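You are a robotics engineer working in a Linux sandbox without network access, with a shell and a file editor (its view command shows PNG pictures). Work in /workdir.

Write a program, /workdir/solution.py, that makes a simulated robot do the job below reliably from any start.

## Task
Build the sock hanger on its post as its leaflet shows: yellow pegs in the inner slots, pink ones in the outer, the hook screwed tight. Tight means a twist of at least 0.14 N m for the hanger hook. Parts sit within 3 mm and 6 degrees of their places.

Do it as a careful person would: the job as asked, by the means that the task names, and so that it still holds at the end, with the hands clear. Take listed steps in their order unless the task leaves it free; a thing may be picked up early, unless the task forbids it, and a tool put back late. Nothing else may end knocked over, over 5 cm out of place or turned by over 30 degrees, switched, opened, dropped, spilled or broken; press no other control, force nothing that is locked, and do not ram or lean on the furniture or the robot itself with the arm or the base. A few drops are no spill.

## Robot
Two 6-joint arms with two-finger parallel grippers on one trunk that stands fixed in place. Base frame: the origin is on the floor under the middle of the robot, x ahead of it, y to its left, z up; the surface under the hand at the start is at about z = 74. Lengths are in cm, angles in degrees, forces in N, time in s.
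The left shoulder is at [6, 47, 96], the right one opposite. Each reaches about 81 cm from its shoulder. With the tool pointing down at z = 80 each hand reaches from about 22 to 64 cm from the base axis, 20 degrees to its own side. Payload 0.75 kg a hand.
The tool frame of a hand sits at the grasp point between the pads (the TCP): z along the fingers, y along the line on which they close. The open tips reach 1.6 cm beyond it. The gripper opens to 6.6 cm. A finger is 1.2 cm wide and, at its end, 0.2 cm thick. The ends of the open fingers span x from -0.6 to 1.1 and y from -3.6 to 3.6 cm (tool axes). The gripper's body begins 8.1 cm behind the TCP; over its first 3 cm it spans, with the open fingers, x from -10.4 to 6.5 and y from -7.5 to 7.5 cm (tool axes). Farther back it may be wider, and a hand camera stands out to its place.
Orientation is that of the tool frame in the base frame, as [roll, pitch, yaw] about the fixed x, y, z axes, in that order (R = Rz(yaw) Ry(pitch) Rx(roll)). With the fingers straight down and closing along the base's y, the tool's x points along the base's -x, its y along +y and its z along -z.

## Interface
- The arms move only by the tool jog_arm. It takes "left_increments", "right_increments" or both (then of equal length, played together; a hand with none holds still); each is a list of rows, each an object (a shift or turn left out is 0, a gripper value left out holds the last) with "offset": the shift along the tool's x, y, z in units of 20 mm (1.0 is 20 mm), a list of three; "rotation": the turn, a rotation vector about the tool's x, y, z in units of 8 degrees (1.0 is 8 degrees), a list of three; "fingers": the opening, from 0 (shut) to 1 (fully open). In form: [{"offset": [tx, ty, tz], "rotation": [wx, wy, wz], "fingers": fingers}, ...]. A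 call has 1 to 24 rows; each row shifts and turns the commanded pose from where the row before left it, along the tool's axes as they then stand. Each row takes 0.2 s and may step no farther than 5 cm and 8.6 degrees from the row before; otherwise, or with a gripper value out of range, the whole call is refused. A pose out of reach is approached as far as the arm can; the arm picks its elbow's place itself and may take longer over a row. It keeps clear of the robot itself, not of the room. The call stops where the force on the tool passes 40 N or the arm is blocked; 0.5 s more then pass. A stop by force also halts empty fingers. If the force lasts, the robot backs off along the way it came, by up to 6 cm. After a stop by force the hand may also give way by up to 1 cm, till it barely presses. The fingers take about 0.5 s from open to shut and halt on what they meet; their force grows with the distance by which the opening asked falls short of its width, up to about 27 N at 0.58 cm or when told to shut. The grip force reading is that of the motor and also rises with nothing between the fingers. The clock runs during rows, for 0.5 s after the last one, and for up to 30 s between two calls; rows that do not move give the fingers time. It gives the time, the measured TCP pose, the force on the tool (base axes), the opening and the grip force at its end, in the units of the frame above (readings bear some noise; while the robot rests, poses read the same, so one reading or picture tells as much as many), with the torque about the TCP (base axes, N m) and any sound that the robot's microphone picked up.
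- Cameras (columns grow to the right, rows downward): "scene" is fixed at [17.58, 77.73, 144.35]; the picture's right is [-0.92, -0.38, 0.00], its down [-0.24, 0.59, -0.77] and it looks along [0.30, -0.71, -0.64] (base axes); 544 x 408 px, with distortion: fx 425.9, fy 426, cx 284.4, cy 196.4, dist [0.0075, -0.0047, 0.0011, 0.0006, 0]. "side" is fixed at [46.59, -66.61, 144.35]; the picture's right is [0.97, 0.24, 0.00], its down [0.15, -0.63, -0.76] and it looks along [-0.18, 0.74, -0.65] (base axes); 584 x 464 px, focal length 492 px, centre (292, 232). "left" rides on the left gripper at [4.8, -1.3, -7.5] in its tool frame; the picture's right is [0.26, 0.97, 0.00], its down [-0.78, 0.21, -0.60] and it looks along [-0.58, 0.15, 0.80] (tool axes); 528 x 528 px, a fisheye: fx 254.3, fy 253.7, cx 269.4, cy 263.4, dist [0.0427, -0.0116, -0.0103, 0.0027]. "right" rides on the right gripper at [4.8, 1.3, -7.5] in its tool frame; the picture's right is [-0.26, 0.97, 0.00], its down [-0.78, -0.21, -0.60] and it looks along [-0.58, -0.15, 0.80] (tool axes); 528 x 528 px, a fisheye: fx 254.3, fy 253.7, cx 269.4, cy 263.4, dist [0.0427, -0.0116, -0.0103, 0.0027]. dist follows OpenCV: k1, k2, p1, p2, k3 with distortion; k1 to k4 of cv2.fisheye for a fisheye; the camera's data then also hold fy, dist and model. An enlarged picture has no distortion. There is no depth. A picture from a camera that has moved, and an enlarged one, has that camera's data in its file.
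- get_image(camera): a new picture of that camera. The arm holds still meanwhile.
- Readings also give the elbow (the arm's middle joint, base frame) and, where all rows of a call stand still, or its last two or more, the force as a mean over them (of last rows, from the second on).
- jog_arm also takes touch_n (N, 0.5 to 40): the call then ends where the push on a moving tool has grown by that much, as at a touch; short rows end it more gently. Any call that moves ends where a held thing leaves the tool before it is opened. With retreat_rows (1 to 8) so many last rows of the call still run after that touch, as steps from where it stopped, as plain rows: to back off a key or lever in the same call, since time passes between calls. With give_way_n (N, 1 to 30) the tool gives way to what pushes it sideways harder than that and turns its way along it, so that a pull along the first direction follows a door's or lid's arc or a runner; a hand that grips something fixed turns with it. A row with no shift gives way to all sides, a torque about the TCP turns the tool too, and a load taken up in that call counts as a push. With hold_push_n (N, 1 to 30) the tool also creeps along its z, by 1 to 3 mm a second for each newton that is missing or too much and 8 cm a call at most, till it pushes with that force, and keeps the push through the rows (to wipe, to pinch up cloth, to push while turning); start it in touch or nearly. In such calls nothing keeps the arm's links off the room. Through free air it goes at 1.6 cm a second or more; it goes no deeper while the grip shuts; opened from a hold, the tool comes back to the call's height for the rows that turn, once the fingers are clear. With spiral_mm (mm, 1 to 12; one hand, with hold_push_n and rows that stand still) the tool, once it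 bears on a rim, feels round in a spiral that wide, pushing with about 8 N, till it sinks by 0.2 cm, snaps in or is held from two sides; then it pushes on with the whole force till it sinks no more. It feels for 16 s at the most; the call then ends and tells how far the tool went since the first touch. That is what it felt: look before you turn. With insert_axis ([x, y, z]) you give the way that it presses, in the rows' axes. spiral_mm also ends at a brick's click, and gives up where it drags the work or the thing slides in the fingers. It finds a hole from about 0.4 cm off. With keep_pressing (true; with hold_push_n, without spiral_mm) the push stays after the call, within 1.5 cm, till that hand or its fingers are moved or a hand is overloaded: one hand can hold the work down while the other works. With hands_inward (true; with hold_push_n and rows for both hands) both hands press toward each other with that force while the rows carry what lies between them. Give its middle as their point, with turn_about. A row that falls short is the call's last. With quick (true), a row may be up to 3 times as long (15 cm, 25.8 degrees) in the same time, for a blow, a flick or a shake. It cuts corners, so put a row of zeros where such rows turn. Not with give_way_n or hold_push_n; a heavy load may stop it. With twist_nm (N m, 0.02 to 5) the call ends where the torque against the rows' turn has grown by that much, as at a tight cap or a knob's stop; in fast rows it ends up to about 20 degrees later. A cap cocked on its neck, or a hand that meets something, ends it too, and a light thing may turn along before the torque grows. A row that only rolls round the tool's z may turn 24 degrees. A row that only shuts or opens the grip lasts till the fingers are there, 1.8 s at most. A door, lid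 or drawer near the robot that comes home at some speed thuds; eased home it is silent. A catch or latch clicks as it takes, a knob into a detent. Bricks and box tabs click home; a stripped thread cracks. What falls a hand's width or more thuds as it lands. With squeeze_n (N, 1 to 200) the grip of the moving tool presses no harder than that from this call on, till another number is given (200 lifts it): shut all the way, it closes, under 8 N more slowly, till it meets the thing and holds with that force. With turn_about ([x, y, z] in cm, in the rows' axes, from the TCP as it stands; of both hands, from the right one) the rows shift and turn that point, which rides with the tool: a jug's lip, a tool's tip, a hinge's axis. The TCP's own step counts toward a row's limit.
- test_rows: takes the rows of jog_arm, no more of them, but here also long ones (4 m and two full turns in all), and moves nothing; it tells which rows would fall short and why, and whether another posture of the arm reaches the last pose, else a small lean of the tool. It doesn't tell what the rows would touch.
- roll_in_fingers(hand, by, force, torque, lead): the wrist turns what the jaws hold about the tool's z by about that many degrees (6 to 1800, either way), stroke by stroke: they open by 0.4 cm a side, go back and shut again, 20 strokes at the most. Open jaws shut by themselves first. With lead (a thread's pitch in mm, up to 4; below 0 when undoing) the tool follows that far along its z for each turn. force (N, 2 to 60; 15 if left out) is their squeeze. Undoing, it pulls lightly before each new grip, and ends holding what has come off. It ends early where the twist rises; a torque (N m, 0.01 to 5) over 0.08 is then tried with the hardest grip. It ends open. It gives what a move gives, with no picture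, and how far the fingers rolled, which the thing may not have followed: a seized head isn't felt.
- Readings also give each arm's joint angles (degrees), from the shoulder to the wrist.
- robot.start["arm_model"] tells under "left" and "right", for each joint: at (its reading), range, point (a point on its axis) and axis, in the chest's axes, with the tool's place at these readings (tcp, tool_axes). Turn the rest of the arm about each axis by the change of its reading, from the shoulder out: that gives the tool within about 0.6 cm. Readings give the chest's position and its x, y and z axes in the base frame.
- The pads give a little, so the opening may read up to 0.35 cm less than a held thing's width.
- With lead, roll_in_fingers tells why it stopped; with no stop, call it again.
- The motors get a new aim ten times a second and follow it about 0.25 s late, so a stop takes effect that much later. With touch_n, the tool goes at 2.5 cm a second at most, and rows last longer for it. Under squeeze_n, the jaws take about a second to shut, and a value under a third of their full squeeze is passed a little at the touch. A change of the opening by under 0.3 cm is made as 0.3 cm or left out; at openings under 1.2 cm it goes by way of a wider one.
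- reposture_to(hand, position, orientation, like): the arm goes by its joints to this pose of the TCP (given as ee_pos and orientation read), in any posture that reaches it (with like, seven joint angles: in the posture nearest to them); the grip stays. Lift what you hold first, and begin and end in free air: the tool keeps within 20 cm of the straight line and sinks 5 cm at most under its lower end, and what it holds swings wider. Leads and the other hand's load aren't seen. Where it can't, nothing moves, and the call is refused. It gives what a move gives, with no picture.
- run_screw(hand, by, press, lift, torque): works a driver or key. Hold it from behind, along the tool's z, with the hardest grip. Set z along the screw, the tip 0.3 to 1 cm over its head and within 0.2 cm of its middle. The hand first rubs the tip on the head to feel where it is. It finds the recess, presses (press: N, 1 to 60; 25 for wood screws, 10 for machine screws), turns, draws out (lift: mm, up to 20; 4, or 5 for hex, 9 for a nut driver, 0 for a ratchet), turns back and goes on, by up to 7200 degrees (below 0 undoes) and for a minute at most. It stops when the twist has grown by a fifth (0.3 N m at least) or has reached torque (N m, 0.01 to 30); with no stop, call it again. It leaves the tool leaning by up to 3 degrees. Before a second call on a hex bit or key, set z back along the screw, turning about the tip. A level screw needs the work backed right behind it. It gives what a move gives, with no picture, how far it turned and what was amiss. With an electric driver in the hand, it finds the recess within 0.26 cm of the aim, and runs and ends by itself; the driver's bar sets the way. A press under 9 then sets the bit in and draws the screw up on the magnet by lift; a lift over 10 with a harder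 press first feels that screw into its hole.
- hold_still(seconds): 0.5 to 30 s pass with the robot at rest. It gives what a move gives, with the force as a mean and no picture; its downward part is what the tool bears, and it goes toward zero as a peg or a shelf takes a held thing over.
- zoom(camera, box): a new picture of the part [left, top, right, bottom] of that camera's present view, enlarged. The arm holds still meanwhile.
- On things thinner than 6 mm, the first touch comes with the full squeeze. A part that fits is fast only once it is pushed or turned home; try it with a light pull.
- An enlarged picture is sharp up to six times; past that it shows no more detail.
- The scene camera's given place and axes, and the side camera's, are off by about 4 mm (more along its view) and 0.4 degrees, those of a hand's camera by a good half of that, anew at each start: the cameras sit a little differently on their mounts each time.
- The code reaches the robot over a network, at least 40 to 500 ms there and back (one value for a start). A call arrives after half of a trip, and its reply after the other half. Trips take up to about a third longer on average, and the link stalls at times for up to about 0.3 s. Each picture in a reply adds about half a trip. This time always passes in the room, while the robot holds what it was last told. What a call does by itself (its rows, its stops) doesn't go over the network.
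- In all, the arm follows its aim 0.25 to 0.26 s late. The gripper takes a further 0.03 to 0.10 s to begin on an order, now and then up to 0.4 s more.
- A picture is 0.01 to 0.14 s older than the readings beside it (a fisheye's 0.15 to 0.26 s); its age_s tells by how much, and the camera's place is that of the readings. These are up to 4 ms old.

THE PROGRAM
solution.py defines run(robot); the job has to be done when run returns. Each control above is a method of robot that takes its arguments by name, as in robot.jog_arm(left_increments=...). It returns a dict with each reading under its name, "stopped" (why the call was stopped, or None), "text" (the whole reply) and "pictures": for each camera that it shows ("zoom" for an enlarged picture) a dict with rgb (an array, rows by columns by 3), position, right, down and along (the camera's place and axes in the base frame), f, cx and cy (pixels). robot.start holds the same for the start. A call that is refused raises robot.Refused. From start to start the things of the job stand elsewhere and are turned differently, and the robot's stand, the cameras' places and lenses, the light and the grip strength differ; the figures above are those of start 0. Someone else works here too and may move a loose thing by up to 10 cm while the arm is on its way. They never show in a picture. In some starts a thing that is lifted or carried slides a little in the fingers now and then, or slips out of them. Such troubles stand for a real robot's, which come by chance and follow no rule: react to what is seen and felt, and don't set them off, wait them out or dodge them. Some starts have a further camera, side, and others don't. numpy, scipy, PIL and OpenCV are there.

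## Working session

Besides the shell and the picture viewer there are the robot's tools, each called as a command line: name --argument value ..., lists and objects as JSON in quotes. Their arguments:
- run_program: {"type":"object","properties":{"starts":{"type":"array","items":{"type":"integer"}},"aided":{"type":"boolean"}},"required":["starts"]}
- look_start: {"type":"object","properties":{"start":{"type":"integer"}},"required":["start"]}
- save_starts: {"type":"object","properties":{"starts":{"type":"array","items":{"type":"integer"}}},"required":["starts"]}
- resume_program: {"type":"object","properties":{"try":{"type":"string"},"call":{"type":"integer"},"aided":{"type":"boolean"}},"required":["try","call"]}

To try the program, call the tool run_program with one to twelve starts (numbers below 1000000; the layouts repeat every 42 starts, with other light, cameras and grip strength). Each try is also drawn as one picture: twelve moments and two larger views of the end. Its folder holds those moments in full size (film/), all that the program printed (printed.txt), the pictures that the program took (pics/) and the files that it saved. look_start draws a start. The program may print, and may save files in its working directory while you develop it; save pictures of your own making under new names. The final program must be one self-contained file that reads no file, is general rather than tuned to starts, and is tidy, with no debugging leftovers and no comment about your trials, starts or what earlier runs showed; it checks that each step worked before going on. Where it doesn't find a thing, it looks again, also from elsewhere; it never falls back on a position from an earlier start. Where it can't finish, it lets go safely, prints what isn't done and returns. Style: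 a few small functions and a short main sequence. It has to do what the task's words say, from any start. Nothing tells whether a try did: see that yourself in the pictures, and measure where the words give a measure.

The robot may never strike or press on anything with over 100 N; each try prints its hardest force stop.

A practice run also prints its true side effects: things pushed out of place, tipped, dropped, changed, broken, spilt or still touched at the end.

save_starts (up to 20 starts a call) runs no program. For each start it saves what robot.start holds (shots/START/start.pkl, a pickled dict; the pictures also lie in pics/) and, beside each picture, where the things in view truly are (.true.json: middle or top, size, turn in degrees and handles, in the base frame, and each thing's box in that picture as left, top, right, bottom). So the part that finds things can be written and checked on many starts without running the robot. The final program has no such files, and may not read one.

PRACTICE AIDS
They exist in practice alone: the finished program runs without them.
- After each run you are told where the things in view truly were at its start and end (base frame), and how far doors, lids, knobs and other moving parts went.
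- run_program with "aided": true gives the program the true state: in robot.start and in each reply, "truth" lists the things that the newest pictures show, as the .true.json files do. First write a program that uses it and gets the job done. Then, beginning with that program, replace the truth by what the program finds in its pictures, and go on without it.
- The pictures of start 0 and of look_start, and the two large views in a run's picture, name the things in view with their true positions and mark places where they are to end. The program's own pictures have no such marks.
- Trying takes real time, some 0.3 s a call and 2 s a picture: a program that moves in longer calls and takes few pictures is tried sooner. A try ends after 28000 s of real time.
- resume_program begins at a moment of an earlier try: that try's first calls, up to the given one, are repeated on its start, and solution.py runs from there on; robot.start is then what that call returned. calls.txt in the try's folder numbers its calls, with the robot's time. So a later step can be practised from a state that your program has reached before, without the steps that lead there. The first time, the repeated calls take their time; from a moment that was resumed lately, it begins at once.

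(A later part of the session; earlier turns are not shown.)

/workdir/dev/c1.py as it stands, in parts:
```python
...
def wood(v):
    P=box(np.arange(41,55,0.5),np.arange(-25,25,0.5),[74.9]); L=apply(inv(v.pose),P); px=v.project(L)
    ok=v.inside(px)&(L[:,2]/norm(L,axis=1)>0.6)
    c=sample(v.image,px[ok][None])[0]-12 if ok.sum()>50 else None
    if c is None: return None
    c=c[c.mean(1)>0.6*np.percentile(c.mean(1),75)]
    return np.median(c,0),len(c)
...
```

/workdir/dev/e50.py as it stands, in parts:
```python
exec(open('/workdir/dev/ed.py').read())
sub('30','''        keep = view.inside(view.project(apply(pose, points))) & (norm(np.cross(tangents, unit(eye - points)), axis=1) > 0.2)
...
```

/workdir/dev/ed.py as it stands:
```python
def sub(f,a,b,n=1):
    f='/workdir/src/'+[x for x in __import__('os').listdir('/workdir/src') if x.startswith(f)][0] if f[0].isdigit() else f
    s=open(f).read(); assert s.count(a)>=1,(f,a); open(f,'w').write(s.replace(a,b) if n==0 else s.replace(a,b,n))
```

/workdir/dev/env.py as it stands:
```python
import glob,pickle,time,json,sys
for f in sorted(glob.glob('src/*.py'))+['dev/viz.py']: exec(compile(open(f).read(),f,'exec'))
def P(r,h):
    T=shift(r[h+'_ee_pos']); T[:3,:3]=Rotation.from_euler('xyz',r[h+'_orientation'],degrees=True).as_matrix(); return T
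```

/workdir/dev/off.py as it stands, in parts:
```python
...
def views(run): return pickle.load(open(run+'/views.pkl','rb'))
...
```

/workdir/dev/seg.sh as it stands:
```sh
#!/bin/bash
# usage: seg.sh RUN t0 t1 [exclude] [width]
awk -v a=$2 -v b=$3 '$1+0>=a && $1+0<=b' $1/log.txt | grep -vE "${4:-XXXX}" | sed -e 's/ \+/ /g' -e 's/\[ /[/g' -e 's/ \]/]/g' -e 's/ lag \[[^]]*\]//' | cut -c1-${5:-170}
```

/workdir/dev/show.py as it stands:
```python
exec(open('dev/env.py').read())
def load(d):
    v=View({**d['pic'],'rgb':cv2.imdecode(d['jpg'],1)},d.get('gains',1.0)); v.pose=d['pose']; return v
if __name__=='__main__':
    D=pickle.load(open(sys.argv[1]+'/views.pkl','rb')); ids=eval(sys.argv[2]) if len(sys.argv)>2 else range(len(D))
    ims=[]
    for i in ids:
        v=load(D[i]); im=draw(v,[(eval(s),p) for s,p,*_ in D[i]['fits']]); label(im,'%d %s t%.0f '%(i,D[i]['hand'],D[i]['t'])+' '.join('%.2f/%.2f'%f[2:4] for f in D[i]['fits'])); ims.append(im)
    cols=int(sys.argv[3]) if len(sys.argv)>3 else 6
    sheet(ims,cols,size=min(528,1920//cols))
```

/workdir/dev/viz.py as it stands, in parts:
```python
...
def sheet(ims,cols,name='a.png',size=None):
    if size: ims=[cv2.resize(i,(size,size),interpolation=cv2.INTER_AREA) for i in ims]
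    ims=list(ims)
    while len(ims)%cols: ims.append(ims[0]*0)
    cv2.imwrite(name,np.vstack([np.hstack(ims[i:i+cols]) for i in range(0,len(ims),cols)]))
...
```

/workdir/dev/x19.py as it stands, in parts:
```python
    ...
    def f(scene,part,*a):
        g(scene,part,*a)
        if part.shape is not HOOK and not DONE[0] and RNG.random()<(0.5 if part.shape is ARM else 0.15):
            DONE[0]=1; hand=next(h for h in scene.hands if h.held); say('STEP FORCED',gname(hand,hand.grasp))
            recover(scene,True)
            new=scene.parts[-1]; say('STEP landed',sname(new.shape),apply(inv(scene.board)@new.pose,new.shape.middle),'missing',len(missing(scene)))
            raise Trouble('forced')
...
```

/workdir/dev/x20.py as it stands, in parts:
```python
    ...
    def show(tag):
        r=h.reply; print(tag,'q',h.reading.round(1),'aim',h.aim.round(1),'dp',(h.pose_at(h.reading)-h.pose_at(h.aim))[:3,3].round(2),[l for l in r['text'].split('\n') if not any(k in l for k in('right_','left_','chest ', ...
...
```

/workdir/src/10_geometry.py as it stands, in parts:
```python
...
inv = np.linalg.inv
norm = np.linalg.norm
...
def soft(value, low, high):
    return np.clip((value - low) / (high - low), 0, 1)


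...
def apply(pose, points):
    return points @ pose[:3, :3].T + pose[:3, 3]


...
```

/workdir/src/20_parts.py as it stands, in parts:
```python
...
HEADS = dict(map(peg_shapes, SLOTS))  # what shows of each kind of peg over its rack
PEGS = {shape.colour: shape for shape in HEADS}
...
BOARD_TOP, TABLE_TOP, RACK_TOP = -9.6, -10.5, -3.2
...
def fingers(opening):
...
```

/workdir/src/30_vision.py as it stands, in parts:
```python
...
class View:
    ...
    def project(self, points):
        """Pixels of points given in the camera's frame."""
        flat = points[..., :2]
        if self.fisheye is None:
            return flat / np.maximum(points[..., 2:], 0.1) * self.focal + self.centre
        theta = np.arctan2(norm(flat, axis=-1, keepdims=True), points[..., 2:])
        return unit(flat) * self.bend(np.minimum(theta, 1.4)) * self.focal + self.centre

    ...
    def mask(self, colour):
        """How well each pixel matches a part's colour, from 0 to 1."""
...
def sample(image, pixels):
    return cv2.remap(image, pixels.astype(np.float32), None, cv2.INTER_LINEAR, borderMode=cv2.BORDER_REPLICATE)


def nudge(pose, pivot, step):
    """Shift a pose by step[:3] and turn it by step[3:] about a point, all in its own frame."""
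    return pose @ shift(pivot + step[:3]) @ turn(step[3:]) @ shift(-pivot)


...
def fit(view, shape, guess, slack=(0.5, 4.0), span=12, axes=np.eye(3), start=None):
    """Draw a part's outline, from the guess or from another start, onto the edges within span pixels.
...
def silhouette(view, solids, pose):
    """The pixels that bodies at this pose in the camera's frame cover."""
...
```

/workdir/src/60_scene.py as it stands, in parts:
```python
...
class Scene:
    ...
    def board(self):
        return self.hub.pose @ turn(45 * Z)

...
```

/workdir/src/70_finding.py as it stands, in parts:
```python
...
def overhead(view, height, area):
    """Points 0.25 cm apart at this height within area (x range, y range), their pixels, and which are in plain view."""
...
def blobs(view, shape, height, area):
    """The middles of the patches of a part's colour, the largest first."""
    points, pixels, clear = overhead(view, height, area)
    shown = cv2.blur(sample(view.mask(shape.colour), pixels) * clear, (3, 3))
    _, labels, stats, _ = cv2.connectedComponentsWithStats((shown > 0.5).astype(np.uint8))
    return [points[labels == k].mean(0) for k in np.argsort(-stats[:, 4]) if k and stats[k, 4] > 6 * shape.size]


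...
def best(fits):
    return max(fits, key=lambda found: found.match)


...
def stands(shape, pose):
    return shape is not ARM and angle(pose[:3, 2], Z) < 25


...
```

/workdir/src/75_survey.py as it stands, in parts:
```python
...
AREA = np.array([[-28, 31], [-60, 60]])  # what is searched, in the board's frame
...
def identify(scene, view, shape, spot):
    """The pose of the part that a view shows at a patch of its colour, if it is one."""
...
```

```bash
cd /workdir && python dev/st.py 'runs/053*'; for r in runs/053*; do echo $r; grep -E "STEP (laying|landed|put_down TROUBLE)" $r/log.txt | sed -e 's/ \+/ /g' -e 's/\[ /[/g' -e 's/STEP //' | cut -c1-70 | tr '\n' ';'; echo; done; grep -h -o "F \[[^]]*\]" runs/053*/log.txt | tr -d 'F[],' | awk '{f=sqrt($1*$1+$2*$2+$3*$3); if(f>m)m=f} END{print "peak force", m}'
```

```text
053_start306  H>>v A+ A>+ Av A>+ Av A+ H+sssssssT Y+ Y+ Yv[1238 pick_up:there is no room to take yellow pe] Y+ Yv Y>+ P+ P+ P+ P>+ t=1798
053_start311  Hv A>>+ Av A>+ Av A+ Av A>>>>+ H+(0.4)ssssssT Y+ Yv Y-+ Yv Y+ Y>+ P+ P+++ P+ P>+ t=1799
053_start314  Hv A+ A>+ Av A>+ Av A>>+ H+ssssssT Y+ Y+(-0.4) Yv Y-+(-0.4) Yv[1451 pick_up:yellow peg lies otherwise than was][1461 pick_up:yellow peg isn't where it was] Y>+ P+ P-+ P+(-0.4) P>+ t=1887
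053_start319  Hv A+ A>>v A+ Av A>+ Av A>+ H+(0.4)ssssssT Y+ Yv Y+[1140 pick_up:fingers missed yellow peg] Yv Y+ Y>+ P+ P+ P+ P>+ t=1595
053_start328  H>>v A+ A+ A>v A+ Av A>+ H+(0.5)ssssssT Y+ Y+ Y[1319 put_down:right hand was stopped: stopped in][1319 recover:right hand was stopped: stopped in] Y+ Yv Y>+ P+ P+ P+ P++ t=1844
053_start338  Hv A>>+ Av A+ Av A>+ Av A>>+ H+sssssssT Y+ Yv Y+ Yv Y+ Y>+ P+ P+ P+ P>+ t=1609
runs/053_start306
 321.1 laying at [-11.1 -20.1 -4.2] top 10.1; 529.5 laying at [-6.8 19.5 -7.5] top 3.3; 543.6 landed ARM [-7.51 19.75 -8.17] missing 0; 671.1 laying at [-11. 16.2 -7.2] top 3.1; 683.4 landed ARM [-11. 15.49 -8.91] missing 0;1204.1 laying at [-12.3 -34.1 -6.5] top 4.5;1218.4 landed PEGS['yellow'] [-11.09 -35.67 -8.64] missing 0;1335.4 laying at [-8.7 -37.3 -8.6] top 1.7;1348.2 landed PEGS['yellow'] [-10.5 -35.7 -8.68] missing 0;
runs/053_start311
 230.3 laying at [-11. -20.2 -4.2] top 10.1; 414.1 laying at [-11. -32.2 -7.1] top 3.3; 424.9 landed ARM [-11.13 -31.53 -8.92] missing 0; 558.9 laying at [-6.8 16.2 -7.1] top 3.3; 570.3 landed ARM [-6.71 15.16 -8.97] missing 0; 657.8 laying at [-11. -32.2 -7.3] top 3.2; 669.0 landed ARM [-10.89 -31.84 -8.93] missing 0;1171.2 laying at [-11.7 -30.1 -6.5] top 4.6;1185.9 landed PEGS['yellow'] [-11.56 -27.15 -8.72] missing 0;1329.3 laying at [-12. -30.1 -6.8] top 4.2;1343.2 landed PEGS['yellow'] [-11.37 -27.03 -8.87] missing 0;
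runs/053_start314
 227.8 laying at [-11. -19.8 -4.2] top 10.1; 420.4 laying at [-7.5 16.4 -8.4] top 2.4; 432.3 landed ARM [-6.45 15.06 -8.37] missing 0; 572.3 laying at [1. 20. -7.2] top 4.6; 585.7 landed ARM [0.85 19.34 -8.03] missing 0;1123.3 laying at [-11.4 -38.3 -6.9] top 4.2;1224.6 landed ARM [-5.95 5.61 -0.54] missing 1;1424.9 laying at [-9.7 -33.7 -8.3] top 2.0;1441.0 landed PEGS['yellow'] [-9.89 -35.53 -8.49] missing 0;
runs/053_start319
 221.9 laying at [-11.1 -19.9 -4.2] top 10.1; 389.3 laying at [-11. 16.2 -7.3] top 3.0; 401.6 landed ARM [-10.88 15.77 -8.97] missing 0; 490.9 laying at [-7. 15.8 -7.3] top 3.0; 503.5 landed ARM [-6.88 15.89 -8.91] missing 0; 629.9 laying at [-6.8 15.9 -7.2] top 3.1; 642.6 landed ARM [-6.8 15.28 -8.92] missing 0;1052.5 laying at [-12.3 -38.2 -7.5] top 2.9;1065.0 landed PEGS['yellow'] [-10.99 -35.35 -8.8 ] missing 0;1176.3 laying at [-11.9 -38.3 -6.7] top 4.2;1190.3 landed PEGS['yellow'] [-11.55 -35.09 -8.26] missing 0;
runs/053_start328
 279.9 laying at [-11. -19.8 -4.2] top 10.1; 505.3 laying at [-7.2 3.9 -7.5] top 3.4; 681.3 landed HOOK [-10.61 -19.62 -4.53] missing 1; 815.3 laying at [-11. 11.6 -7.3] top 3.0; 829.8 landed ARM [-10.5 11.51 -8.95] missing 0;1319.8 put_down TROUBLE the right hand was stopped: stopped in row 17 ;1420.1 laying at [-13.3 -30.7 -8.2] top 2.1;1431.0 landed PEGS['yellow'] [-10.88 -32.14 -8.93] missing 0;
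runs/053_start338
 170.7 laying at [-7.1 -31.9 -4.2] top 10.1; 347.6 laying at [-7.2 19.9 -7.3] top 3.0; 359.8 landed ARM [-7. 19.48 -8.93] missing 0; 458.7 laying at [-7.2 15.9 -7.2] top 3.1; 469.8 landed ARM [-7.29 15.41 -8.92] missing 0; 593.3 laying at [-10.2 -16.3 -8.5] top 2.3; 612.0 landed ARM [-8.54 -17.6 -7.97] missing 0;1069.0 laying at [-12.7 -34.3 -6.8] top 3.8;1081.8 landed PEGS['yellow'] [-10.36 -34.94 -8.23] missing 0;1175.7 laying at [-12.4 -21.6 -6.2] top 4.7;1188.5 landed PEGS['yellow'] [-9.44 -20.49 -8.9 ] missing 0;
peak force 23.9322
```

```bash
cd /workdir && echo 314; dev/seg.sh runs/053_start314 1120 1230 " [lr] [0-9]+ " 200 | grep -v LOOK | head -50; echo 328; dev/seg.sh runs/053_start328 500 560 " [lr] [0-9]+ " 200 | head -40; echo; dev/seg.sh runs/053_start328 1305 1345 XXXX 260 | head -30
```

```text
314
1123.3 STEP laying at [-11.4 -38.3 -6.9] top 4.2
1126.0 TEXT ['left_mean force: [0.01, 0.08, -0.26]', 'right_mean force: [-5.67, -4.51, 14.45]', "right joints allow a turn about the tool's z of: [100.0, -250.0]"]
1130.0 STEP put_down None cpu 0.1
1157.1 IDENT 212 PEGS['yellow'] m 0.64 s 1.00 [34.68 -34.69 74.12] tilt 99 NONE true (array([0.38, -0.39, -1.38]), 88) cpu 1.0
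1224.6 STEP survey None cpu 11.9
1224.6 STEP recover None cpu 12.4
1224.6 STEP landed ARM [-5.95 5.61 -0.54] missing 1
328
 505.3 STEP laying at [-7.2 3.9 -7.5] top 3.4
 508.1 TEXT ['left_mean force: [0.93, -0.52, 0.15]', 'right_mean force: [-1.89, -1.71, 10.07]', "right joints allow a turn about the tool's z of: [200.0, -150.0]"]
 512.5 STEP put_down None cpu 3.0
 516.1 LOOK 101 right call 278
 516.1 LOOK 102 right call 279
 516.1 IDENT 102 ARM m 0.63 s 0.96 [22.14 1.65 83.16] tilt 19 NONE true (array([-12.26, -0.05, -0.64]), 3) cpu 0.8
 516.1 LOOK 103 right call 280
 516.1 IDENT 103 ARM m 0.80 s 0.69 [33.98 -0.13 75.6] tilt 9 NONE true (array([0.18, -0.23, 0.1]), 9) cpu 3.3
 524.8 LOOK 104 right call 283
 524.8 LOOK 105 right call 284
 524.8 IDENT 105 ARM m 0.65 s 0.97 [21.47 3.17 82.43] tilt 15 NONE true (array([-12.93, 1.47, -1.37]), 3) cpu 1.0
 524.8 LOOK 106 right call 285
 524.8 IDENT 106 ARM m 0.82 s 0.70 [34.04 -0.23 75.44] tilt 9 NONE true (array([0.24, -0.33, -0.06]), 9) cpu 3.6
 534.3 LOOK 107 right call 288
 534.3 LOOK 108 right call 289
 534.3 IDENT 108 ARM m 0.57 s 1.00 [25.27 2.4 86.41] tilt 153 NONE true (array([-9.13, 0.7 , 2.61]), 3) cpu 0.8
 534.3 LOOK 109 right call 290
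 534.3 IDENT 109 ARM m 0.80 s 0.67 [33.99 -0.2 75.29] tilt 9 NONE true (array([0.19, -0.3 , -0.21]), 9) cpu 3.0
 548.2 LOOK 110 left call 294
 548.2 LOOK 111 left call 295
 548.2 IDENT 111 ARM m 0.57 s 1.00 [25.03 -2.42 84.25] tilt 13 NONE true (array([-9.37, -4.12, 0.45]), 3) cpu 0.8
 553.8 LOOK 112 left call 298
 553.8 LOOK 113 left call 299
 553.8 IDENT 113 ARM m 0.56 s 0.97 [20.26 13.57 79.73] tilt 5 NONE true (array([-14.14, 11.87, -4.07]), 3) cpu 0.7

1305.5 r 4 q [13. 6. 133. -7. 26. 18.] p [39.33 -40.27 83.16] err [0.04 0.17 0.01] F [-2.0, -0.6, 0.9] [-0.05, 0.05, 0.0] w 3.78 
1306.6 r 1 q [13. 6. 133. -6. 26. 18.] p [39.39 -40.4 83.16] err [0.1 0.05 0.] F [-2.4, -0.2, 0.6] [-0.01, 0.01, 0.04] w 2.08 
1309.4 r 10 q [13. -5. 128. -4. 42. 16.] p [39.26 -40.61 90.83] err [-0.03 -0.16 0.18] F [0.3, 0.6, -2.8] [-0.02, -0.08, -0.01] w 2.08 
1309.4 LOOK 248 right call 716
1309.4 locate PEGS['yellow'] n 15 m 0.78 s 0.85 mid [39.33 -40.66 86.4] moved [-0.05 -0.09 -0.02] [-0.8 0.8 -0.7] 
1309.4 STEP pick_up None cpu 0.8
1309.4 STEP FORCED r tip[0. -0.1 0.5] z[0. -0.3 -1.] x[-0. 1. -0.3] w2.2
1314.8 r 13 q [19. -19. 101. 0. 95. -0.] p [31.34 -38.26 110.64] err [-0.2 -0.55 0.07] F [-0.1, 0.4, -2.0] [0.01, -0.08, 0.02] w 2.08 
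1314.8 LOOK 249 right call 719
1314.8 locate PEGS['yellow'] n 15 m 0.79 s 0.85 mid [30.51 -38.59 106.25] moved [-0. 0.01 -0.04] [0. -0. -0.1] 
1319.8 r 26 q [-13. 14. 121. 36. 79. 52.] p [33.86 -41.59 88.61] err [0. 0. 0.] F [1.6, 0.5, 0.4] [0.0, 0.09, 0.08] w 0.0 stopped in row 17 (right hand): the held thing left the tool; the commanded pose is now the measured one
1319.8 TEXT ["right joints allow a turn about the tool's z of: [120.0, -220.0]", 'heard: thud', 'stopped in row 17 (right hand): the held thing left the tool; the commanded pose is now the measured one']
1319.8 STEP put_down TROUBLE the right hand was stopped: stopped in row 17 (right hand): the held thing left the tool; the commanded pose is now the measured one
1319.8 STEP recover TROUBLE the right hand was stopped: stopped in row 17 (right hand): the held thing left the tool; the commanded pose is now the measured one
1322.2 r 1 q [-13. 14. 121. 36. 79. 52.] p [33.83 -41.58 88.61] err [-0.03 0.01 0.] F [0.6, 0.4, -0.5] [-0.05, -0.05, -0.03] w 1.0 
1326.2 r 16 q [17. -7. 114. -1. 73. -1.] p [35.74 -37.98 97.69] err [0.06 -0.07 -0.02] F [0.9, -0.2, -1.5] [0.01, 0.11, 0.01] w 1.0 
1326.2 LOOK 250 right call 724
1326.2 LOOK 251 right call 725
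1326.2 IDENT 251 PEGS['yellow'] m 0.80 s 0.83 [32.69 -39.84 75.14] tilt 87 OK true (array([-0.21, -0.54, -0.36]), 88) cpu 1.2
1326.2 STEP survey None cpu 1.9
1326.2 STEP recover None cpu 1.9
1326.2 STEP choose PEGS['yellow'] [47.8 -25.7 78.9] | r tip[0. -0. 0.5] z[0. -0.3 -1.] x[0. 1. -0.3] w2.2 | cost 4.0 seat [34.9 1.1 83.1] entry [0. 1. 0.] cpu 3.5
1333.4 r 1 q [17. -7. 114. -1. 73. -2.] p [35.87 -37.93 97.87] err [0.18 -0.02 0.16] F [1.1, 1.1, -1.1] [-0.05, 0.05, 0.04] w 3.8 
1335.8 r 8 q [31. 19. 101. -11. 48. 39.] p [46.35 -25.78 87.81] err [-0.07 -0.14 -0.31] F [-3.5, -2.3, 0.4] [-0.02, 0.08, -0.03] w 3.8 
1335.8 LOOK 252 right call 728
1335.8 locate PEGS['yellow'] n 15 m 0.66 s 1.00 mid [47.59 -25.55 78.7] moved [-0.19 0.12 -0.17] [-0.2 -0.4 0.2] 
1338.3 r 6 q [31. 23. 102. -12. 42. 40.] p [47.16 -25.64 84.47] err [0.07 -0.11 -0.09] F [-0.1, -0.1, 2.1] [-0.04, 0.1, 0.0] w 3.8 
1338.3 LOOK 253 right call 730
1338.3 locate PEGS['yellow'] n 15 m 0.71 s 1.00 mid [47.63 -25.55 78.69] moved [0.04 0. -0.01] [-0.3 -0.1 -0.] 
1340.5 r 4 q [31. 26. 102. -13. 41. 41.] p [47.53 -25.72 82.94] err [0.01 -0.21 -0.16] F [-3.3, -1.3, 1.4] [0.01, 0.1, -0.05] w 3.8 
```

```bash
cd /workdir && dev/seg.sh runs/053_start314 1128 1440 " [lr] [0-9]+ " 200 | grep -E "LOOK|IDENT" | awk '$1<1165 || /IDENT/' | head -30; python dev/show.py runs/053_start314 "[207,208,209,210,211,212]" 3
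```

```text
1137.5 LOOK 206 right call 639
1140.8 LOOK 207 right call 642
1144.9 LOOK 208 right call 645
1148.9 LOOK 209 right call 648
1152.4 LOOK 210 right call 651
1157.1 LOOK 211 right call 654
1157.1 LOOK 212 right call 655
1157.1 IDENT 212 PEGS['yellow'] m 0.64 s 1.00 [34.68 -34.69 74.12] tilt 99 NONE true (array([0.38, -0.39, -1.38]), 88) cpu 1.0
1162.0 LOOK 213 right call 658
1319.6 IDENT 244 PEGS['yellow'] m 0.81 s 0.90 [34.3 -34.44 75.38] tilt 87 OK true (array([0. , -0.14, -0.12]), 88) cpu 1.7
```

View /workdir/a.png

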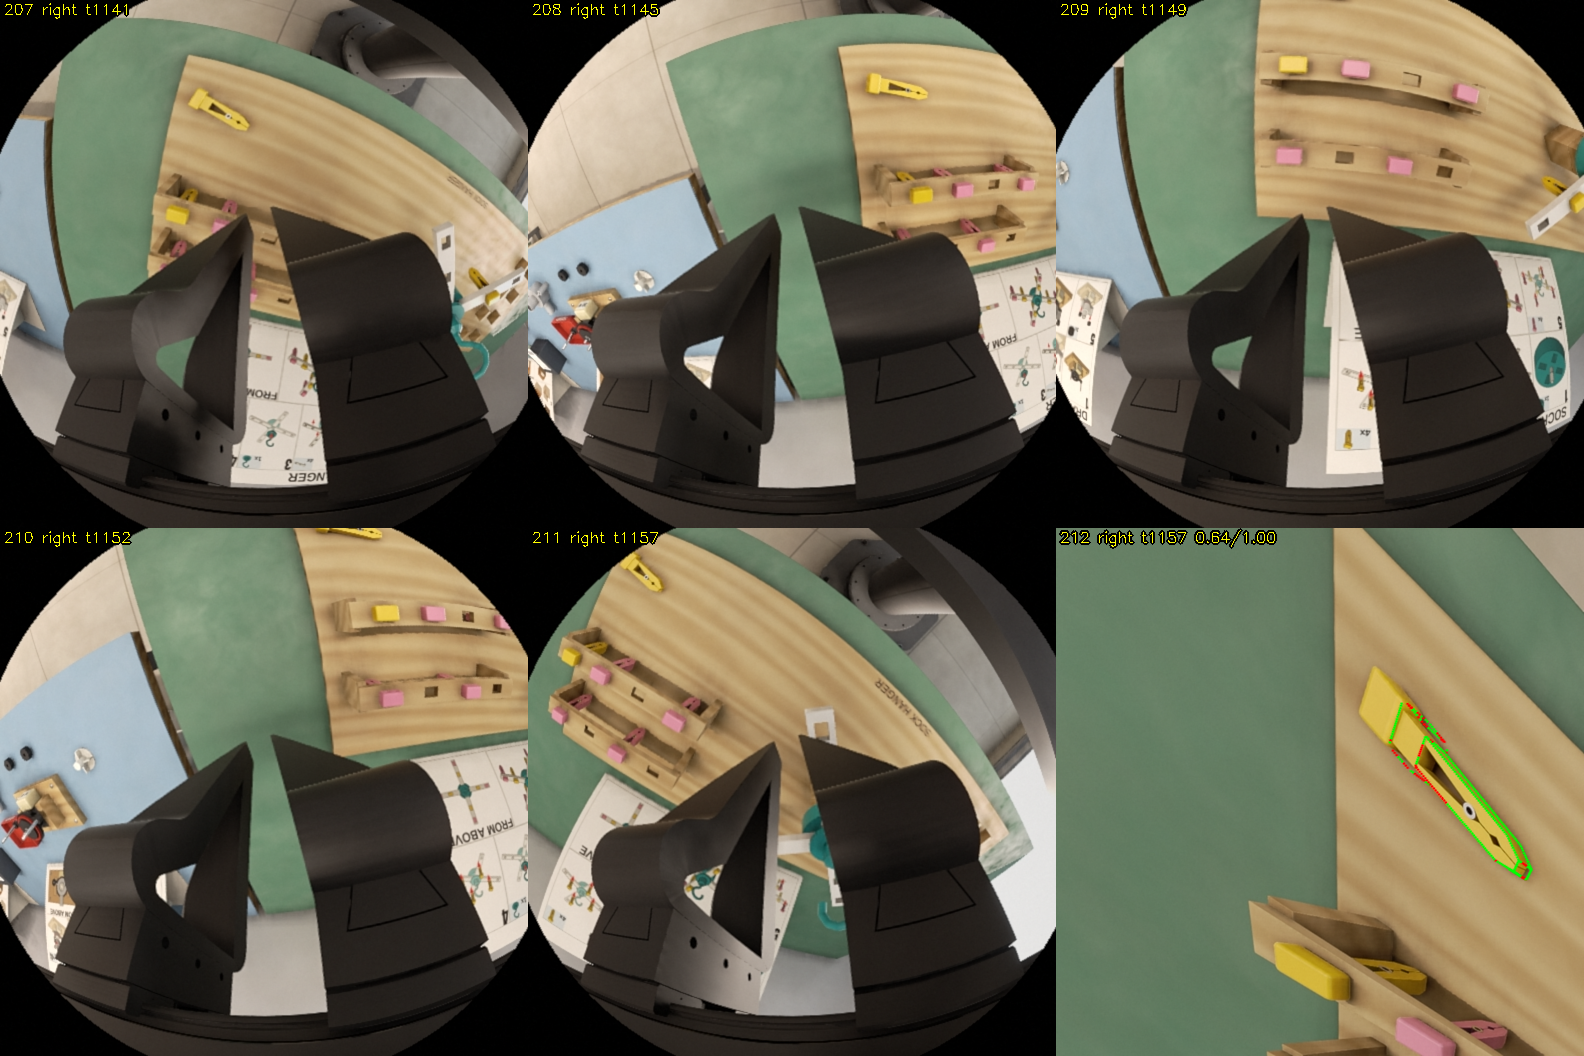

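```bash
cd /workdir && sed -n 1,85p src/30_vision.py; cat > dev/t_mask.py <<'EOF'
exec(open('dev/show.py').read().split("if __name__")[0])
D=pickle.load(open('runs/053_start314/views.pkl','rb')); board=D[212]['board']
ims=[]
for i in (206,207,208,211):
    v=load(D[i]); v.screens=[]
    m=v.mask('yellow'); h=board[2,3]+BOARD_TOP+1.2
    print(i,D[i]['gains'],[b.round(1) for b in blobs(v,PEGS['yellow'],h,AREA+board[:2,3:])])
    px=v.project(apply(inv(v.pose),np.array([[34.3,-34.3,75.6]])))[0].round().astype(int); print('  px',px,v.image[px[1]-2:px[1]+3,px[0]-2:px[0]+3].reshape(-1,3).max(0), m[px[1]-25:px[1]+25,px[0]-35:px[0]+35].sum())
    im=v.rgb.copy(); im[m>0.5]=(255,0,0); ims.append(im)
sheet(ims,4,size=480)
EOF
python dev/t_mask.py
```

```text
# ---------------------------------------------------------------- pictures and fitting parts to them


class View:
    """One picture with its camera. pose is the camera's place in the base frame; gains undo its colour cast."""

    def __init__(self, picture, gains=1.0):
        self.pose = shift(picture['position'])
        self.pose[:3, :3] = Rotation.from_matrix(
            np.column_stack([picture[k] for k in ('right', 'down', 'along')])).as_matrix()
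        self.focal = np.array([picture['f'], picture.get('fy', picture['f'])])
        self.centre = np.array([picture['cx'], picture['cy']]) - 0.5
        self.fisheye = picture['dist'] if picture.get('model') == 'fisheye' else None
        self.rgb = picture['rgb']
        self.image = cv2.GaussianBlur((self.rgb * gains).astype(np.float32), (0, 0), 0.8) + 12
        self.masks = {}
        self.screens = []

    def bend(self, theta):
        return theta * np.polyval([*self.fisheye[::-1], 1], theta ** 2)

    def project(self, points):
        """Pixels of points given in the camera's frame."""
        flat = points[..., :2]
        if self.fisheye is None:
            return flat / np.maximum(points[..., 2:], 0.1) * self.focal + self.centre
        theta = np.arctan2(norm(flat, axis=-1, keepdims=True), points[..., 2:])
        return unit(flat) * self.bend(np.minimum(theta, 1.4)) * self.focal + self.centre

    def rays(self, pixels):
        flat = (pixels - self.centre) / self.focal
        if self.fisheye is None:
            return unit(np.concatenate([flat, np.ones_like(flat[..., :1])], -1))
        table = np.linspace(0, 1.4, 200)
        theta = np.interp(norm(flat, axis=-1, keepdims=True), self.bend(table), table)
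        return np.concatenate([unit(flat) * np.sin(theta), np.cos(theta)], -1)

    def inside(self, pixels, margin=2):
        return ((pixels > margin) & (pixels < np.array(self.rgb.shape[1::-1]) - 1 - margin)).all(-1)

    def sees(self, points):
        return (self.inside(self.project(points)) & (points[:, 2] > 0)).any()

    def hidden(self):
        """The pixels that fingers and known parts cover."""
        covered = np.zeros(self.rgb.shape[:2], np.uint8)
        for solids, place, _ in self.screens:
            if isinstance(solids, Shape):
                covered |= silhouette(self, solids, place)
        return covered

    def mask(self, colour):
        """How well each pixel matches a part's colour, from 0 to 1."""
        if colour not in self.masks:
            r, g, b = np.moveaxis(np.log(self.image), 2, 0)
            self.masks[colour] = {
                'teal': lambda: soft(np.minimum(g, b + 0.05) - r, 0.2, 0.42),
                'yellow': lambda: soft(g - b, 0.62, 0.95) * soft(r - g, 0.65, 0.45),
                'pink': lambda: soft(r - g + 0.6 * (b - g), 0.15, 0.29),
                'white': lambda: soft(r - b, 0.42, 0.24) * soft(g - r, 0.12, 0.04) * soft(r - g, 0.3, 0.2)
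                * soft(g, 4.1, 4.5),
                'white or teal': lambda: np.maximum(self.mask('white'), self.mask('teal')),
                'grey': lambda: soft(r - b, 0.42, 0.24) * soft(g - r, 0.12, 0.04),
            }[colour]().astype(np.float32)
        return self.masks[colour]


def sample(image, pixels):
    return cv2.remap(image, pixels.astype(np.float32), None, cv2.INTER_LINEAR, borderMode=cv2.BORDER_REPLICATE)


def nudge(pose, pivot, step):
    """Shift a pose by step[:3] and turn it by step[3:] about a point, all in its own frame."""
    return pose @ shift(pivot + step[:3]) @ turn(step[3:]) @ shift(-pivot)


class EdgeScan:
    """Edge strength across a part's outline, for a part at a pose in the camera's frame."""

    def __init__(self, view, shape, pose, span, most=420):
        eye = inv(pose)[:3, 3]
        points, tangents = shape.outline(eye)
        total = len(points)
        keep = view.inside(view.project(apply(pose, points)))
206 [0.93 1.   1.05] [array([60. , 11.6, 76.1]), array([55. ,  2.8, 76.1]), array([ 47.3, -35.2,  76.1]), array([40.8, 13.8, 76.1])]
  px [270 102] [194.01 178.94  91.34] 146.18835
207 [0.93 1.   1.05] [array([41.7, 15.2, 76.1]), array([ 48. , -36.5,  76.1]), array([43.8, 24.6, 76.1]), array([ 44.9, -35.5,  76.1])]
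  px [222 111] [217.77 204.34 105.99] 203.70331
208 [0.93 1.   1.05] [array([ 47.3, -32.4,  76.1]), array([ 44.5, -34.8,  76.1])]
  px [371  89] [218.8  204.14 104.32] 329.62845
211 [0.93 1.   1.05] [array([ 48.2, -40.2,  76.1]), array([ 45.1, -35.9,  76.1]), array([ 33.7, -35.9,  76.1])]
  px [115  44] [225.12 210.72 112.26] 289.2049
```

View /workdir/a.png

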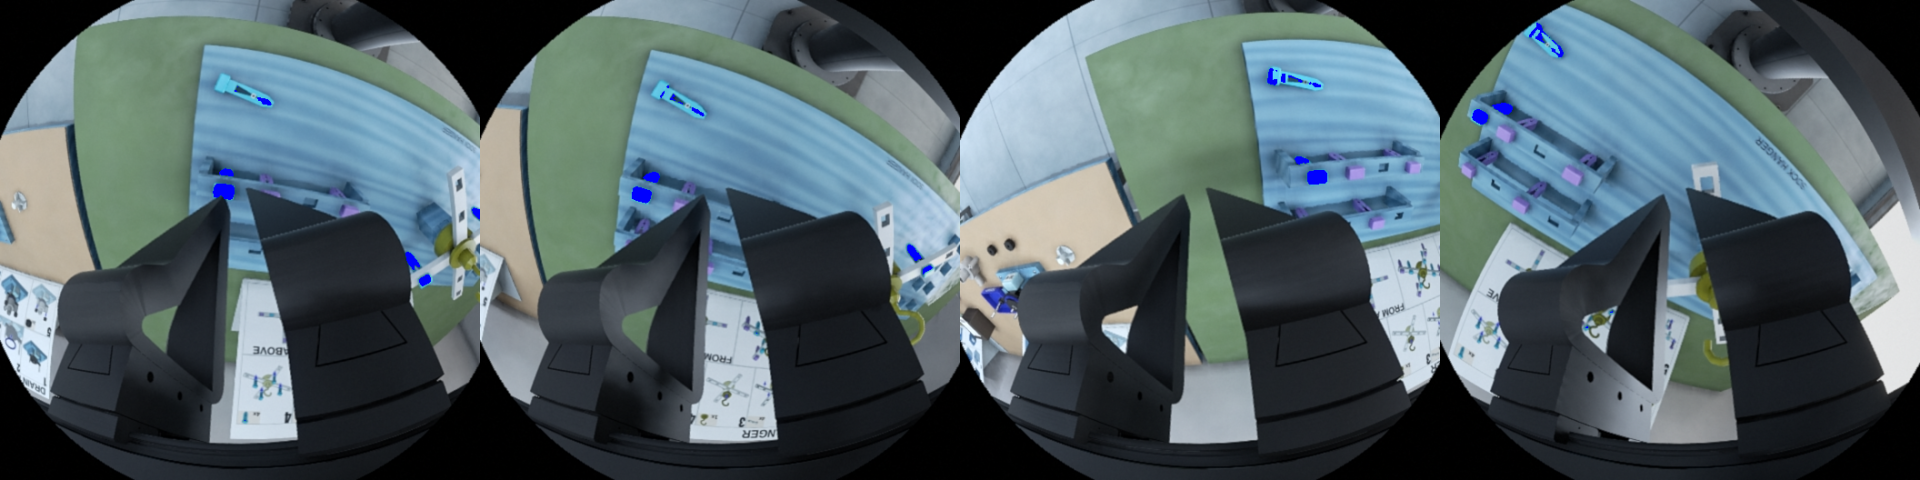

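```bash
cd /workdir && sed -n 85,205p src/30_vision.py; cat > dev/t_mask.py <<'EOF'
exec(open('dev/show.py').read().split("if __name__")[0])
rows=[]; worst=[]
for r in sorted(glob.glob('runs/048*')+glob.glob('runs/049*')+glob.glob('runs/053*')):
    D=pickle.load(open(r+'/views.pkl','rb')); board=next(d['board'] for d in D if 'board' in d); wood=[]; add=[]
    for i,d in enumerate(D):
        if d['pic'].get('model')!='fisheye': continue
        v=load(d); v.screens=[]
        R,G,B=np.moveaxis(np.log(v.image),2,0)
        pts,px,clear=overhead(v,board[2,3]+BOARD_TOP,np.array([[-16,16],[-40,40]])+board[:2,3:])
        gb,rg,old=sample(G-B,px)[clear>0],sample(R-G,px)[clear>0],sample(cv2.dilate(v.mask('yellow'),np.ones((5,5))),px)[clear>0]
        k=(old<0.3)&(gb>0.15)&(rg>0.0)
        wood.append(np.column_stack([gb[k],rg[k]]))
    w=np.vstack(wood); s=w[:,0]-1.5*w[:,1]
    print(r[5:],'gb',np.percentile(w[:,0],[50,99,99.9]).round(2),'rg',np.percentile(w[:,1],[1,50]).round(2),'s',np.percentile(s,[50,99,99.9]).round(2),flush=True)
EOF
python dev/t_mask.py
```

```text
        keep = view.inside(view.project(apply(pose, points)))
        keep &= norm(np.cross(tangents, unit(eye - points)), axis=1) > 0.2
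        for solids, place, grow in view.screens:
            keep &= ~solids.cut(apply(inv(place) @ pose, points), inv(place)[:3, 3], grow)
        self.count, self.share = keep.sum(), keep.sum() / max(total, 1)
        keep = np.flatnonzero(keep)[::max(1, int(np.ceil(keep.sum() / most)))]
        self.view, self.points, tangents = view, points[keep], tangents[keep]
        if len(keep) < 12:
            self.share = 0
            return
        self.pixels = view.project(apply(pose, self.points))
        along = unit(view.project(apply(pose, self.points + 0.01 * tangents)) - self.pixels)
        self.across = along[:, ::-1] * [-1, 1]
        self.steps = np.arange(-span - 1, span + 2)
        line = self.pixels[:, None] + self.steps[:, None] * self.across[:, None]
        tone = sum(sample(view.image, line + k * along[:, None]) for k in (-1.5, 0, 1.5)) / 3
        slope = norm(np.gradient(tone, axis=1), axis=2)
        strength = slope ** 2 / (slope ** 2 + (0.03 * tone.mean(2)) ** 2)
        strength *= (slope / (cv2.dilate(slope, np.ones((1, 5))) + 1e-6)) ** 4
        self.inner = True
        for side in (-1, 1):
            beyond = apply(inv(pose), 200 * view.rays(self.pixels + 2 * side * self.across))
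            solid = shape.cut(beyond, eye)
            match = sample(view.mask(shape.colour), line + 2.5 * side * self.across[:, None])
            strength *= np.where(solid[:, None], 0.35 + 0.65 * match, 1 - 0.6 * match)
            self.inner &= solid
        self.strength = strength * view.inside(line, 1)

    def offsets(self, pose):
        return ((self.view.project(apply(pose, self.points)) - self.pixels) * self.across).sum(1)

    def pull(self, pose, width):
        """For each point: how far off the likeliest edge lies, and how sure that is."""
        apart = self.steps - self.offsets(pose)[:, None]
        weight = self.strength * np.exp(-0.5 * (apart / width) ** 2)
        total = weight.sum(1)
        return (weight * apart).sum(1) / (total + 1e-9), total / (total + 0.25) * (~self.inner | (width < 5))

    def hits(self, pose):
        miss, sure = self.pull(pose, 1.0)
        return sure * (abs(miss) < 0.8)


class Fit:
    """A part's pose in the camera's frame, the share of its outline in view and how much of that matches.

    evidence also grows with the length of that outline."""

    def __init__(self, pose, share=0.0, count=0, match=0.0, info=None):
        self.pose, self.share, self.match, self.info = pose, share, match, info
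        self.evidence = count * (match - 0.3)


def fit(view, shape, guess, slack=(0.5, 4.0), span=12, axes=np.eye(3), start=None):
    """Draw a part's outline, from the guess or from another start, onto the edges within span pixels.

    slack: how far (cm, degrees) the guess may be off, along and about these axes of the part's frame."""
    pose, basis = guess if start is None else start, np.kron(np.eye(2), axes)
    stiffness = basis / np.concatenate([np.broadcast_to(s, 3) for s in slack]) ** 2.0 @ basis.T
    probes = [nudge(np.eye(4), shape.middle, 0.01 * e) for e in np.eye(6)]
    widths = [w for w in (24, 16, 11, 8, 5.5, 4, 2.8, 2, 1.4, 1.2) if w <= span / 2]
    for k, width in enumerate(widths):
        if k % 2 == 0:
            scan = EdgeScan(view, shape, pose, int(2.5 * width + 2))
            if not scan.share:
                return Fit(pose)
            slopes = np.column_stack([scan.offsets(pose @ probe) / 0.01 for probe in probes])
        for _ in range(4):
            miss, sure = scan.pull(pose, width)
            weighted = slopes.T * sure / (width + 1) ** 2 / 2
            away = inv(pose) @ guess
            back = np.concatenate([apply(away, shape.middle) - shape.middle, rotvec(away)])
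            info = weighted @ slopes
            step = np.linalg.solve(info + stiffness, weighted @ miss + stiffness @ back)
            pose = nudge(pose, shape.middle, 1.3 * step)
    match = np.average(scan.hits(pose), weights=1 - 0.7 * scan.inner)
    return Fit(pose, scan.share, scan.count, match, info / 100 + stiffness)


def match_outlines(view, shape, poses, reach):
    """Slide the silhouette of each pose (all about one point) by up to reach over the part's colour.

    Gives the best score and its pose."""
    middle = apply(poses[0], shape.middle)
    facing = frame(0 * Z, Y, middle)
    cell = shape.size / 32
    focal, half, slide = norm(middle) / cell, 42, int(reach / cell) + 1
    axis = np.arange(-half - slide, half + slide + 1) / focal
    rays = apply(facing, np.dstack([*np.meshgrid(axis, axis), np.ones((len(axis),) * 2)]))
    pixels = view.project(rays)
    known = view.inside(pixels, 0) & (rays[..., 2] > 0.1)
    known &= sample(view.hidden, pixels) == 0
    patch = np.where(known, 2 * sample(view.mask(shape.colour), pixels) - 1, -0.1).astype(np.float32)
    away = norm(np.dstack(np.mgrid[-slide:slide + 1, -slide:slide + 1]), axis=2) / slide
    found = []
    for pose in poses:
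        stencil = np.zeros((2 * half + 1,) * 2, np.uint8)
        local = inv(facing) @ pose
        for body in shape.corners:
            p = apply(local, body)
            corners = ((p[:, :2] / np.maximum(p[:, 2:], 0.1) * focal + half) * 8).astype(np.int32)
            cv2.fillConvexPoly(stencil, cv2.convexHull(corners), 1, shift=3)
        halo = cv2.dilate(stencil, np.ones((9, 9), np.uint8)) - stencil
        scores = cv2.matchTemplate(patch, (stencil - 0.5 * halo).astype(np.float32), cv2.TM_CCORR)
        scores -= 0.5 * halo.sum() + 0.05 * stencil.sum() * away ** 2
        row, col = np.unravel_index(scores.argmax(), scores.shape)
        moved = unit(apply(facing, np.array([col - slide, row - slide, focal]))) * norm(middle)
        found.append((scores[row, col] * cell ** 2, shift(moved - middle) @ pose))
    return max(found, key=lambda f: f[0])


def silhouette(view, solids, pose):
    """The pixels that bodies at this pose in the camera's frame cover."""
    covered = np.zeros(view.rgb.shape[:2], np.uint8)
    for body in solids.corners:
        corners = apply(pose, body)
        points = np.linspace(corners[:, None], corners, 9).reshape(-1, 3)
        points = points[points[:, 2] > 0.5]
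        if len(points):
            cv2.fillConvexPoly(covered, cv2.convexHull(np.clip(view.project(points), -3e4, 3e4).astype(np.int32)), 1)
    return covered
048_start210 gb [0.27 0.48 0.55] rg [0.07 0.16] s [0.04 0.15 0.2 ]
048_start219 gb [0.32 0.52 0.58] rg [0.09 0.17] s [0.06 0.15 0.23]
048_start306 gb [0.33 0.51 0.58] rg [0.08 0.18] s [0.07 0.17 0.25]
048_start308 gb [0.32 0.5  0.56] rg [0.07 0.17] s [0.06 0.17 0.23]
048_start309 gb [0.33 0.5  0.6 ] rg [0.05 0.2 ] s [0.04 0.17 0.23]
048_start310 gb [0.29 0.5  0.57] rg [0.06 0.15] s [0.07 0.17 0.23]
048_start311 gb [0.35 0.54 0.62] rg [0.08 0.2 ] s [0.05 0.16 0.23]
048_start312 gb [0.31 0.49 0.56] rg [0.05 0.14] s [0.09 0.18 0.22]
048_start313 gb [0.33 0.49 0.56] rg [0.08 0.16] s [0.09 0.16 0.26]
048_start314 gb [0.3  0.45 0.55] rg [0.05 0.13] s [0.11 0.17 0.24]
048_start315 gb [0.33 0.51 0.57] rg [0.07 0.19] s [0.05 0.15 0.23]
048_start316 gb [0.33 0.52 0.58] rg [0.08 0.18] s [0.05 0.14 0.21]
049_start317 gb [0.37 0.52 0.6 ] rg [0.08 0.2 ] s [0.07 0.14 0.28]
049_start318 gb [0.31 0.51 0.57] rg [0.09 0.17] s [0.06 0.16 0.22]
049_start319 gb [0.29 0.49 0.56] rg [0.07 0.15] s [0.07 0.13 0.22]
049_start320 gb [0.33 0.5  0.57] rg [0.08 0.18] s [0.05 0.14 0.22]
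049_start321 gb [0.35 0.5  0.56] rg [0.1  0.19] s [0.07 0.14 0.22]
049_start322 gb [0.31 0.49 0.56] rg [0.08 0.18] s [0.05 0.14 0.2 ]
049_start323 gb [0.27 0.44 0.51] rg [0.08 0.15] s [0.05 0.13 0.18]
049_start324 gb [0.3  0.48 0.56] rg [0.07 0.14] s [0.1  0.17 0.23]
049_start325 gb [0.33 0.52 0.61] rg [0.09 0.16] s [0.09 0.16 0.27]
049_start326 gb [0.33 0.51 0.57] rg [0.09 0.19] s [0.05 0.14 0.21]
049_start327 gb [0.36 0.53 0.61] rg [0.08 0.19] s [0.08 0.17 0.26]
049_start328 gb [0.31 0.47 0.55] rg [0.07 0.16] s [0.08 0.15 0.21]
053_start306 gb [0.33 0.52 0.58] rg [0.07 0.18] s [0.06 0.17 0.25]
053_start311 gb [0.35 0.56 0.63] rg [0.07 0.2 ] s [0.05 0.17 0.24]
053_start314 gb [0.3  0.47 0.58] rg [0.05 0.12] s [0.12 0.17 0.39]
053_start319 gb [0.29 0.49 0.56] rg [0.08 0.15] s [0.07 0.14 0.22]
053_start328 gb [0.32 0.48 0.56] rg [0.07 0.16] s [0.07 0.14 0.21]
053_start338 gb [0.33 0.54 0.6 ] rg [0.06 0.18] s [0.07 0.19 0.25]
```

```bash
cd /workdir && python - <<'EOF'
exec(open('/workdir/dev/ed.py').read())
sub('30', """                'yellow': lambda: soft(g - b, 0.62, 0.95) * soft(r - g, 0.65, 0.45),
""", """                'yellow': lambda: np.maximum(soft(g - b, 0.62, 0.95) * soft(r - g, 0.65, 0.45),
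                                             soft(g - b - 1.5 * abs(r - g), 0.28, 0.5) * soft(g - r, 0.12, 0.04)),
""")
EOF
cat > dev/t_mask2.py <<'EOF'
exec(open('dev/show.py').read().split("if __name__")[0])
def old(v):
    r,g,b=np.moveaxis(np.log(v.image),2,0); v.masks['yellow']=(soft(g-b,0.62,0.95)*soft(r-g,0.65,0.45)).astype(np.float32)
rows=[]; extra=[]; rng=np.random.default_rng(0)
for r in sorted(glob.glob(sys.argv[1])):
    D=pickle.load(open(r+'/views.pkl','rb'))
    for i,d in enumerate(D):
        for s,p,m,sh,guess in d['fits']:
            if 'yellow' not in s or m<0.5 or rng.random()>0.5: continue
            T=d['pose']@p; shape=HEADS[PEGS['yellow']] if stands(PEGS['yellow'],T) and T[2,3]<82.3 and d['opening']>2.6 else PEGS['yellow']
            res=[]
            start=nudge(p,shape.middle,np.r_[rng.normal(0,0.1,3),rng.normal(0,1.5,3)])
            for mode in (0,1):
                v=load(d); v.screens=[(fingers(round(d['opening'],1)),inv(d['mount']),0.06)]
                if not mode: old(v)
                res.append(best(fit(v,shape,start,(0.5,4),sp) for sp in (6,12,24))); 
                if mode: newm=v.mask('yellow')
                else: oldm=v.mask('yellow')
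            rows.append((res[0].match,res[1].match,norm(apply(res[0].pose-p,shape.middle)),norm(apply(res[1].pose-p,shape.middle)),((newm>0.5)&(oldm<0.5)).mean()))
a=np.array(rows); print(len(a),'match old/new',a[:,:2].mean(0).round(3),'diff pct',np.percentile(a[:,1]-a[:,0],[0,1,10,50,90,99,100]).round(3))
print('off old',np.percentile(a[:,2],[50,90,99]).round(3),'new',np.percentile(a[:,3],[50,90,99]).round(3),'added area',np.percentile(a[:,4],[50,90,99,100]).round(4))
EOF
(OMP_NUM_THREADS=1 python dev/t_mask2.py 'runs/049*' > /tmp/m1.txt 2>&1 &) ; OMP_NUM_THREADS=1 python dev/t_mask2.py 'runs/053*'; sleep 45; cat /tmp/m1.txt
cat > dev/t_mask3.py <<'EOF'
exec(open('dev/show.py').read().split("if __name__")[0])
D=pickle.load(open('runs/053_start314/views.pkl','rb')); board=D[212]['board']
for i in (206,207,208,211):
    v=load(D[i]); v.screens=[]
    print(i,[b.round(1) for b in blobs(v,PEGS['yellow'],board[2,3]+BOARD_TOP+1.2,AREA+board[:2,3:])])
import types
sc=types.SimpleNamespace(board=board,random=np.random.default_rng(0)); v=load(D[212]); p=identify(sc,v,PEGS['yellow'],D[212]['spot']); print(p is not None and apply(p,PEGS['yellow'].middle))
EOF
python dev/t_mask3.py
```

```text
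176 match old/new [0.73 0.74] diff pct [-0.09 -0.06 -0.01  0.01  0.05  0.17  0.24]
off old [0.02 0.15 0.44] new [0.03 0.14 0.42] added area [0.01 0.01 0.02 0.02]
292 match old/new [0.72 0.73] diff pct [-0.09 -0.04 -0.01  0.01  0.05  0.11  0.18]
off old [0.03 0.18 0.49] new [0.03 0.19 0.51] added area [0.01 0.01 0.05 0.08]
206 [array([60.2, 11.8, 76.1]), array([55. ,  2.9, 76.1]), array([ 34.2, -34.7,  76.1]), array([ 47.3, -35.3,  76.1]), array([40.8, 13.8, 76.1]), array([ 44.6, -35.2,  76.1])]
207 [array([41.7, 15.1, 76.1]), array([ 34.1, -34.8,  76.1]), array([43.8, 24.8, 76.1]), array([ 48.1, -36.6,  76.1]), array([ 44.9, -35.5,  76.1])]
208 [array([ 34.1, -34.9,  76.1]), array([ 47.3, -32.4,  76.1]), array([ 44.5, -34.8,  76.1])]
211 [array([ 34.2, -34.6,  76.1]), array([ 48.3, -40.4,  76.1]), array([ 45.1, -36. ,  76.1])]
[ 34.47 -35.07  74.52]
```

```bash
cd /workdir && cat > dev/t_mask4.py <<'EOF'
exec(open('dev/show.py').read().split("if __name__")[0])
out=[]
for r in sorted(glob.glob('runs/049*')+glob.glob('runs/053*')):
    D=pickle.load(open(r+'/views.pkl','rb')); mine=[]
    for i,d in enumerate(D):
        if not any('yellow' in f[0] for f in d['fits']) and d['pic'].get('model')!='fisheye': continue
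        v=load(d); R,G,B=np.moveaxis(np.log(v.image),2,0); o=soft(G-B,0.62,0.95)*soft(R-G,0.65,0.45); add=(v.mask('yellow')>0.5)&(o<0.5)
        keep=np.zeros(add.shape,np.uint8)
        for s,p,*_ in d['fits']:
            if 'yellow' in s: keep|=silhouette(v,PEGS['yellow'],p)
        bad=add&(cv2.dilate(keep,np.ones((9,9)))==0)
        im=v.rgb[...,::-1].copy(); im[add]=(255,0,255); mine.append((bad.mean(),r[9:],i,im))
    out.append(max(mine,key=lambda m:m[0]))
out.sort(key=lambda m:-m[0]); ims=[cv2.resize(m[3],(400,400)) for m in out[:8]]; print([(round(m[0],3),m[1],m[2]) for m in out])
cv2.imwrite('a.png',np.vstack([np.hstack(ims[:4]),np.hstack(ims[4:])]))
EOF
python dev/t_mask4.py
```

```text
[(np.float64(0.011), 'start328', 235), (np.float64(0.01), 'start323', 208), (np.float64(0.007), 'start327', 178), (np.float64(0.007), 'start314', 212), (np.float64(0.005), 'start322', 205), (np.float64(0.004), 'start317', 45), (np.float64(0.003), 'start328', 279), (np.float64(0.003), 'start306', 242), (np.float64(0.003), 'start325', 50), (np.float64(0.003), 'start324', 219), (np.float64(0.003), 'start319', 227), (np.float64(0.003), 'start318', 206), (np.float64(0.002), 'start326', 222), (np.float64(0.002), 'start338', 235), (np.float64(0.002), 'start311', 235), (np.float64(0.002), 'start320', 217), (np.float64(0.002), 'start319', 19), (np.float64(0.001), 'start321', 154)]
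```

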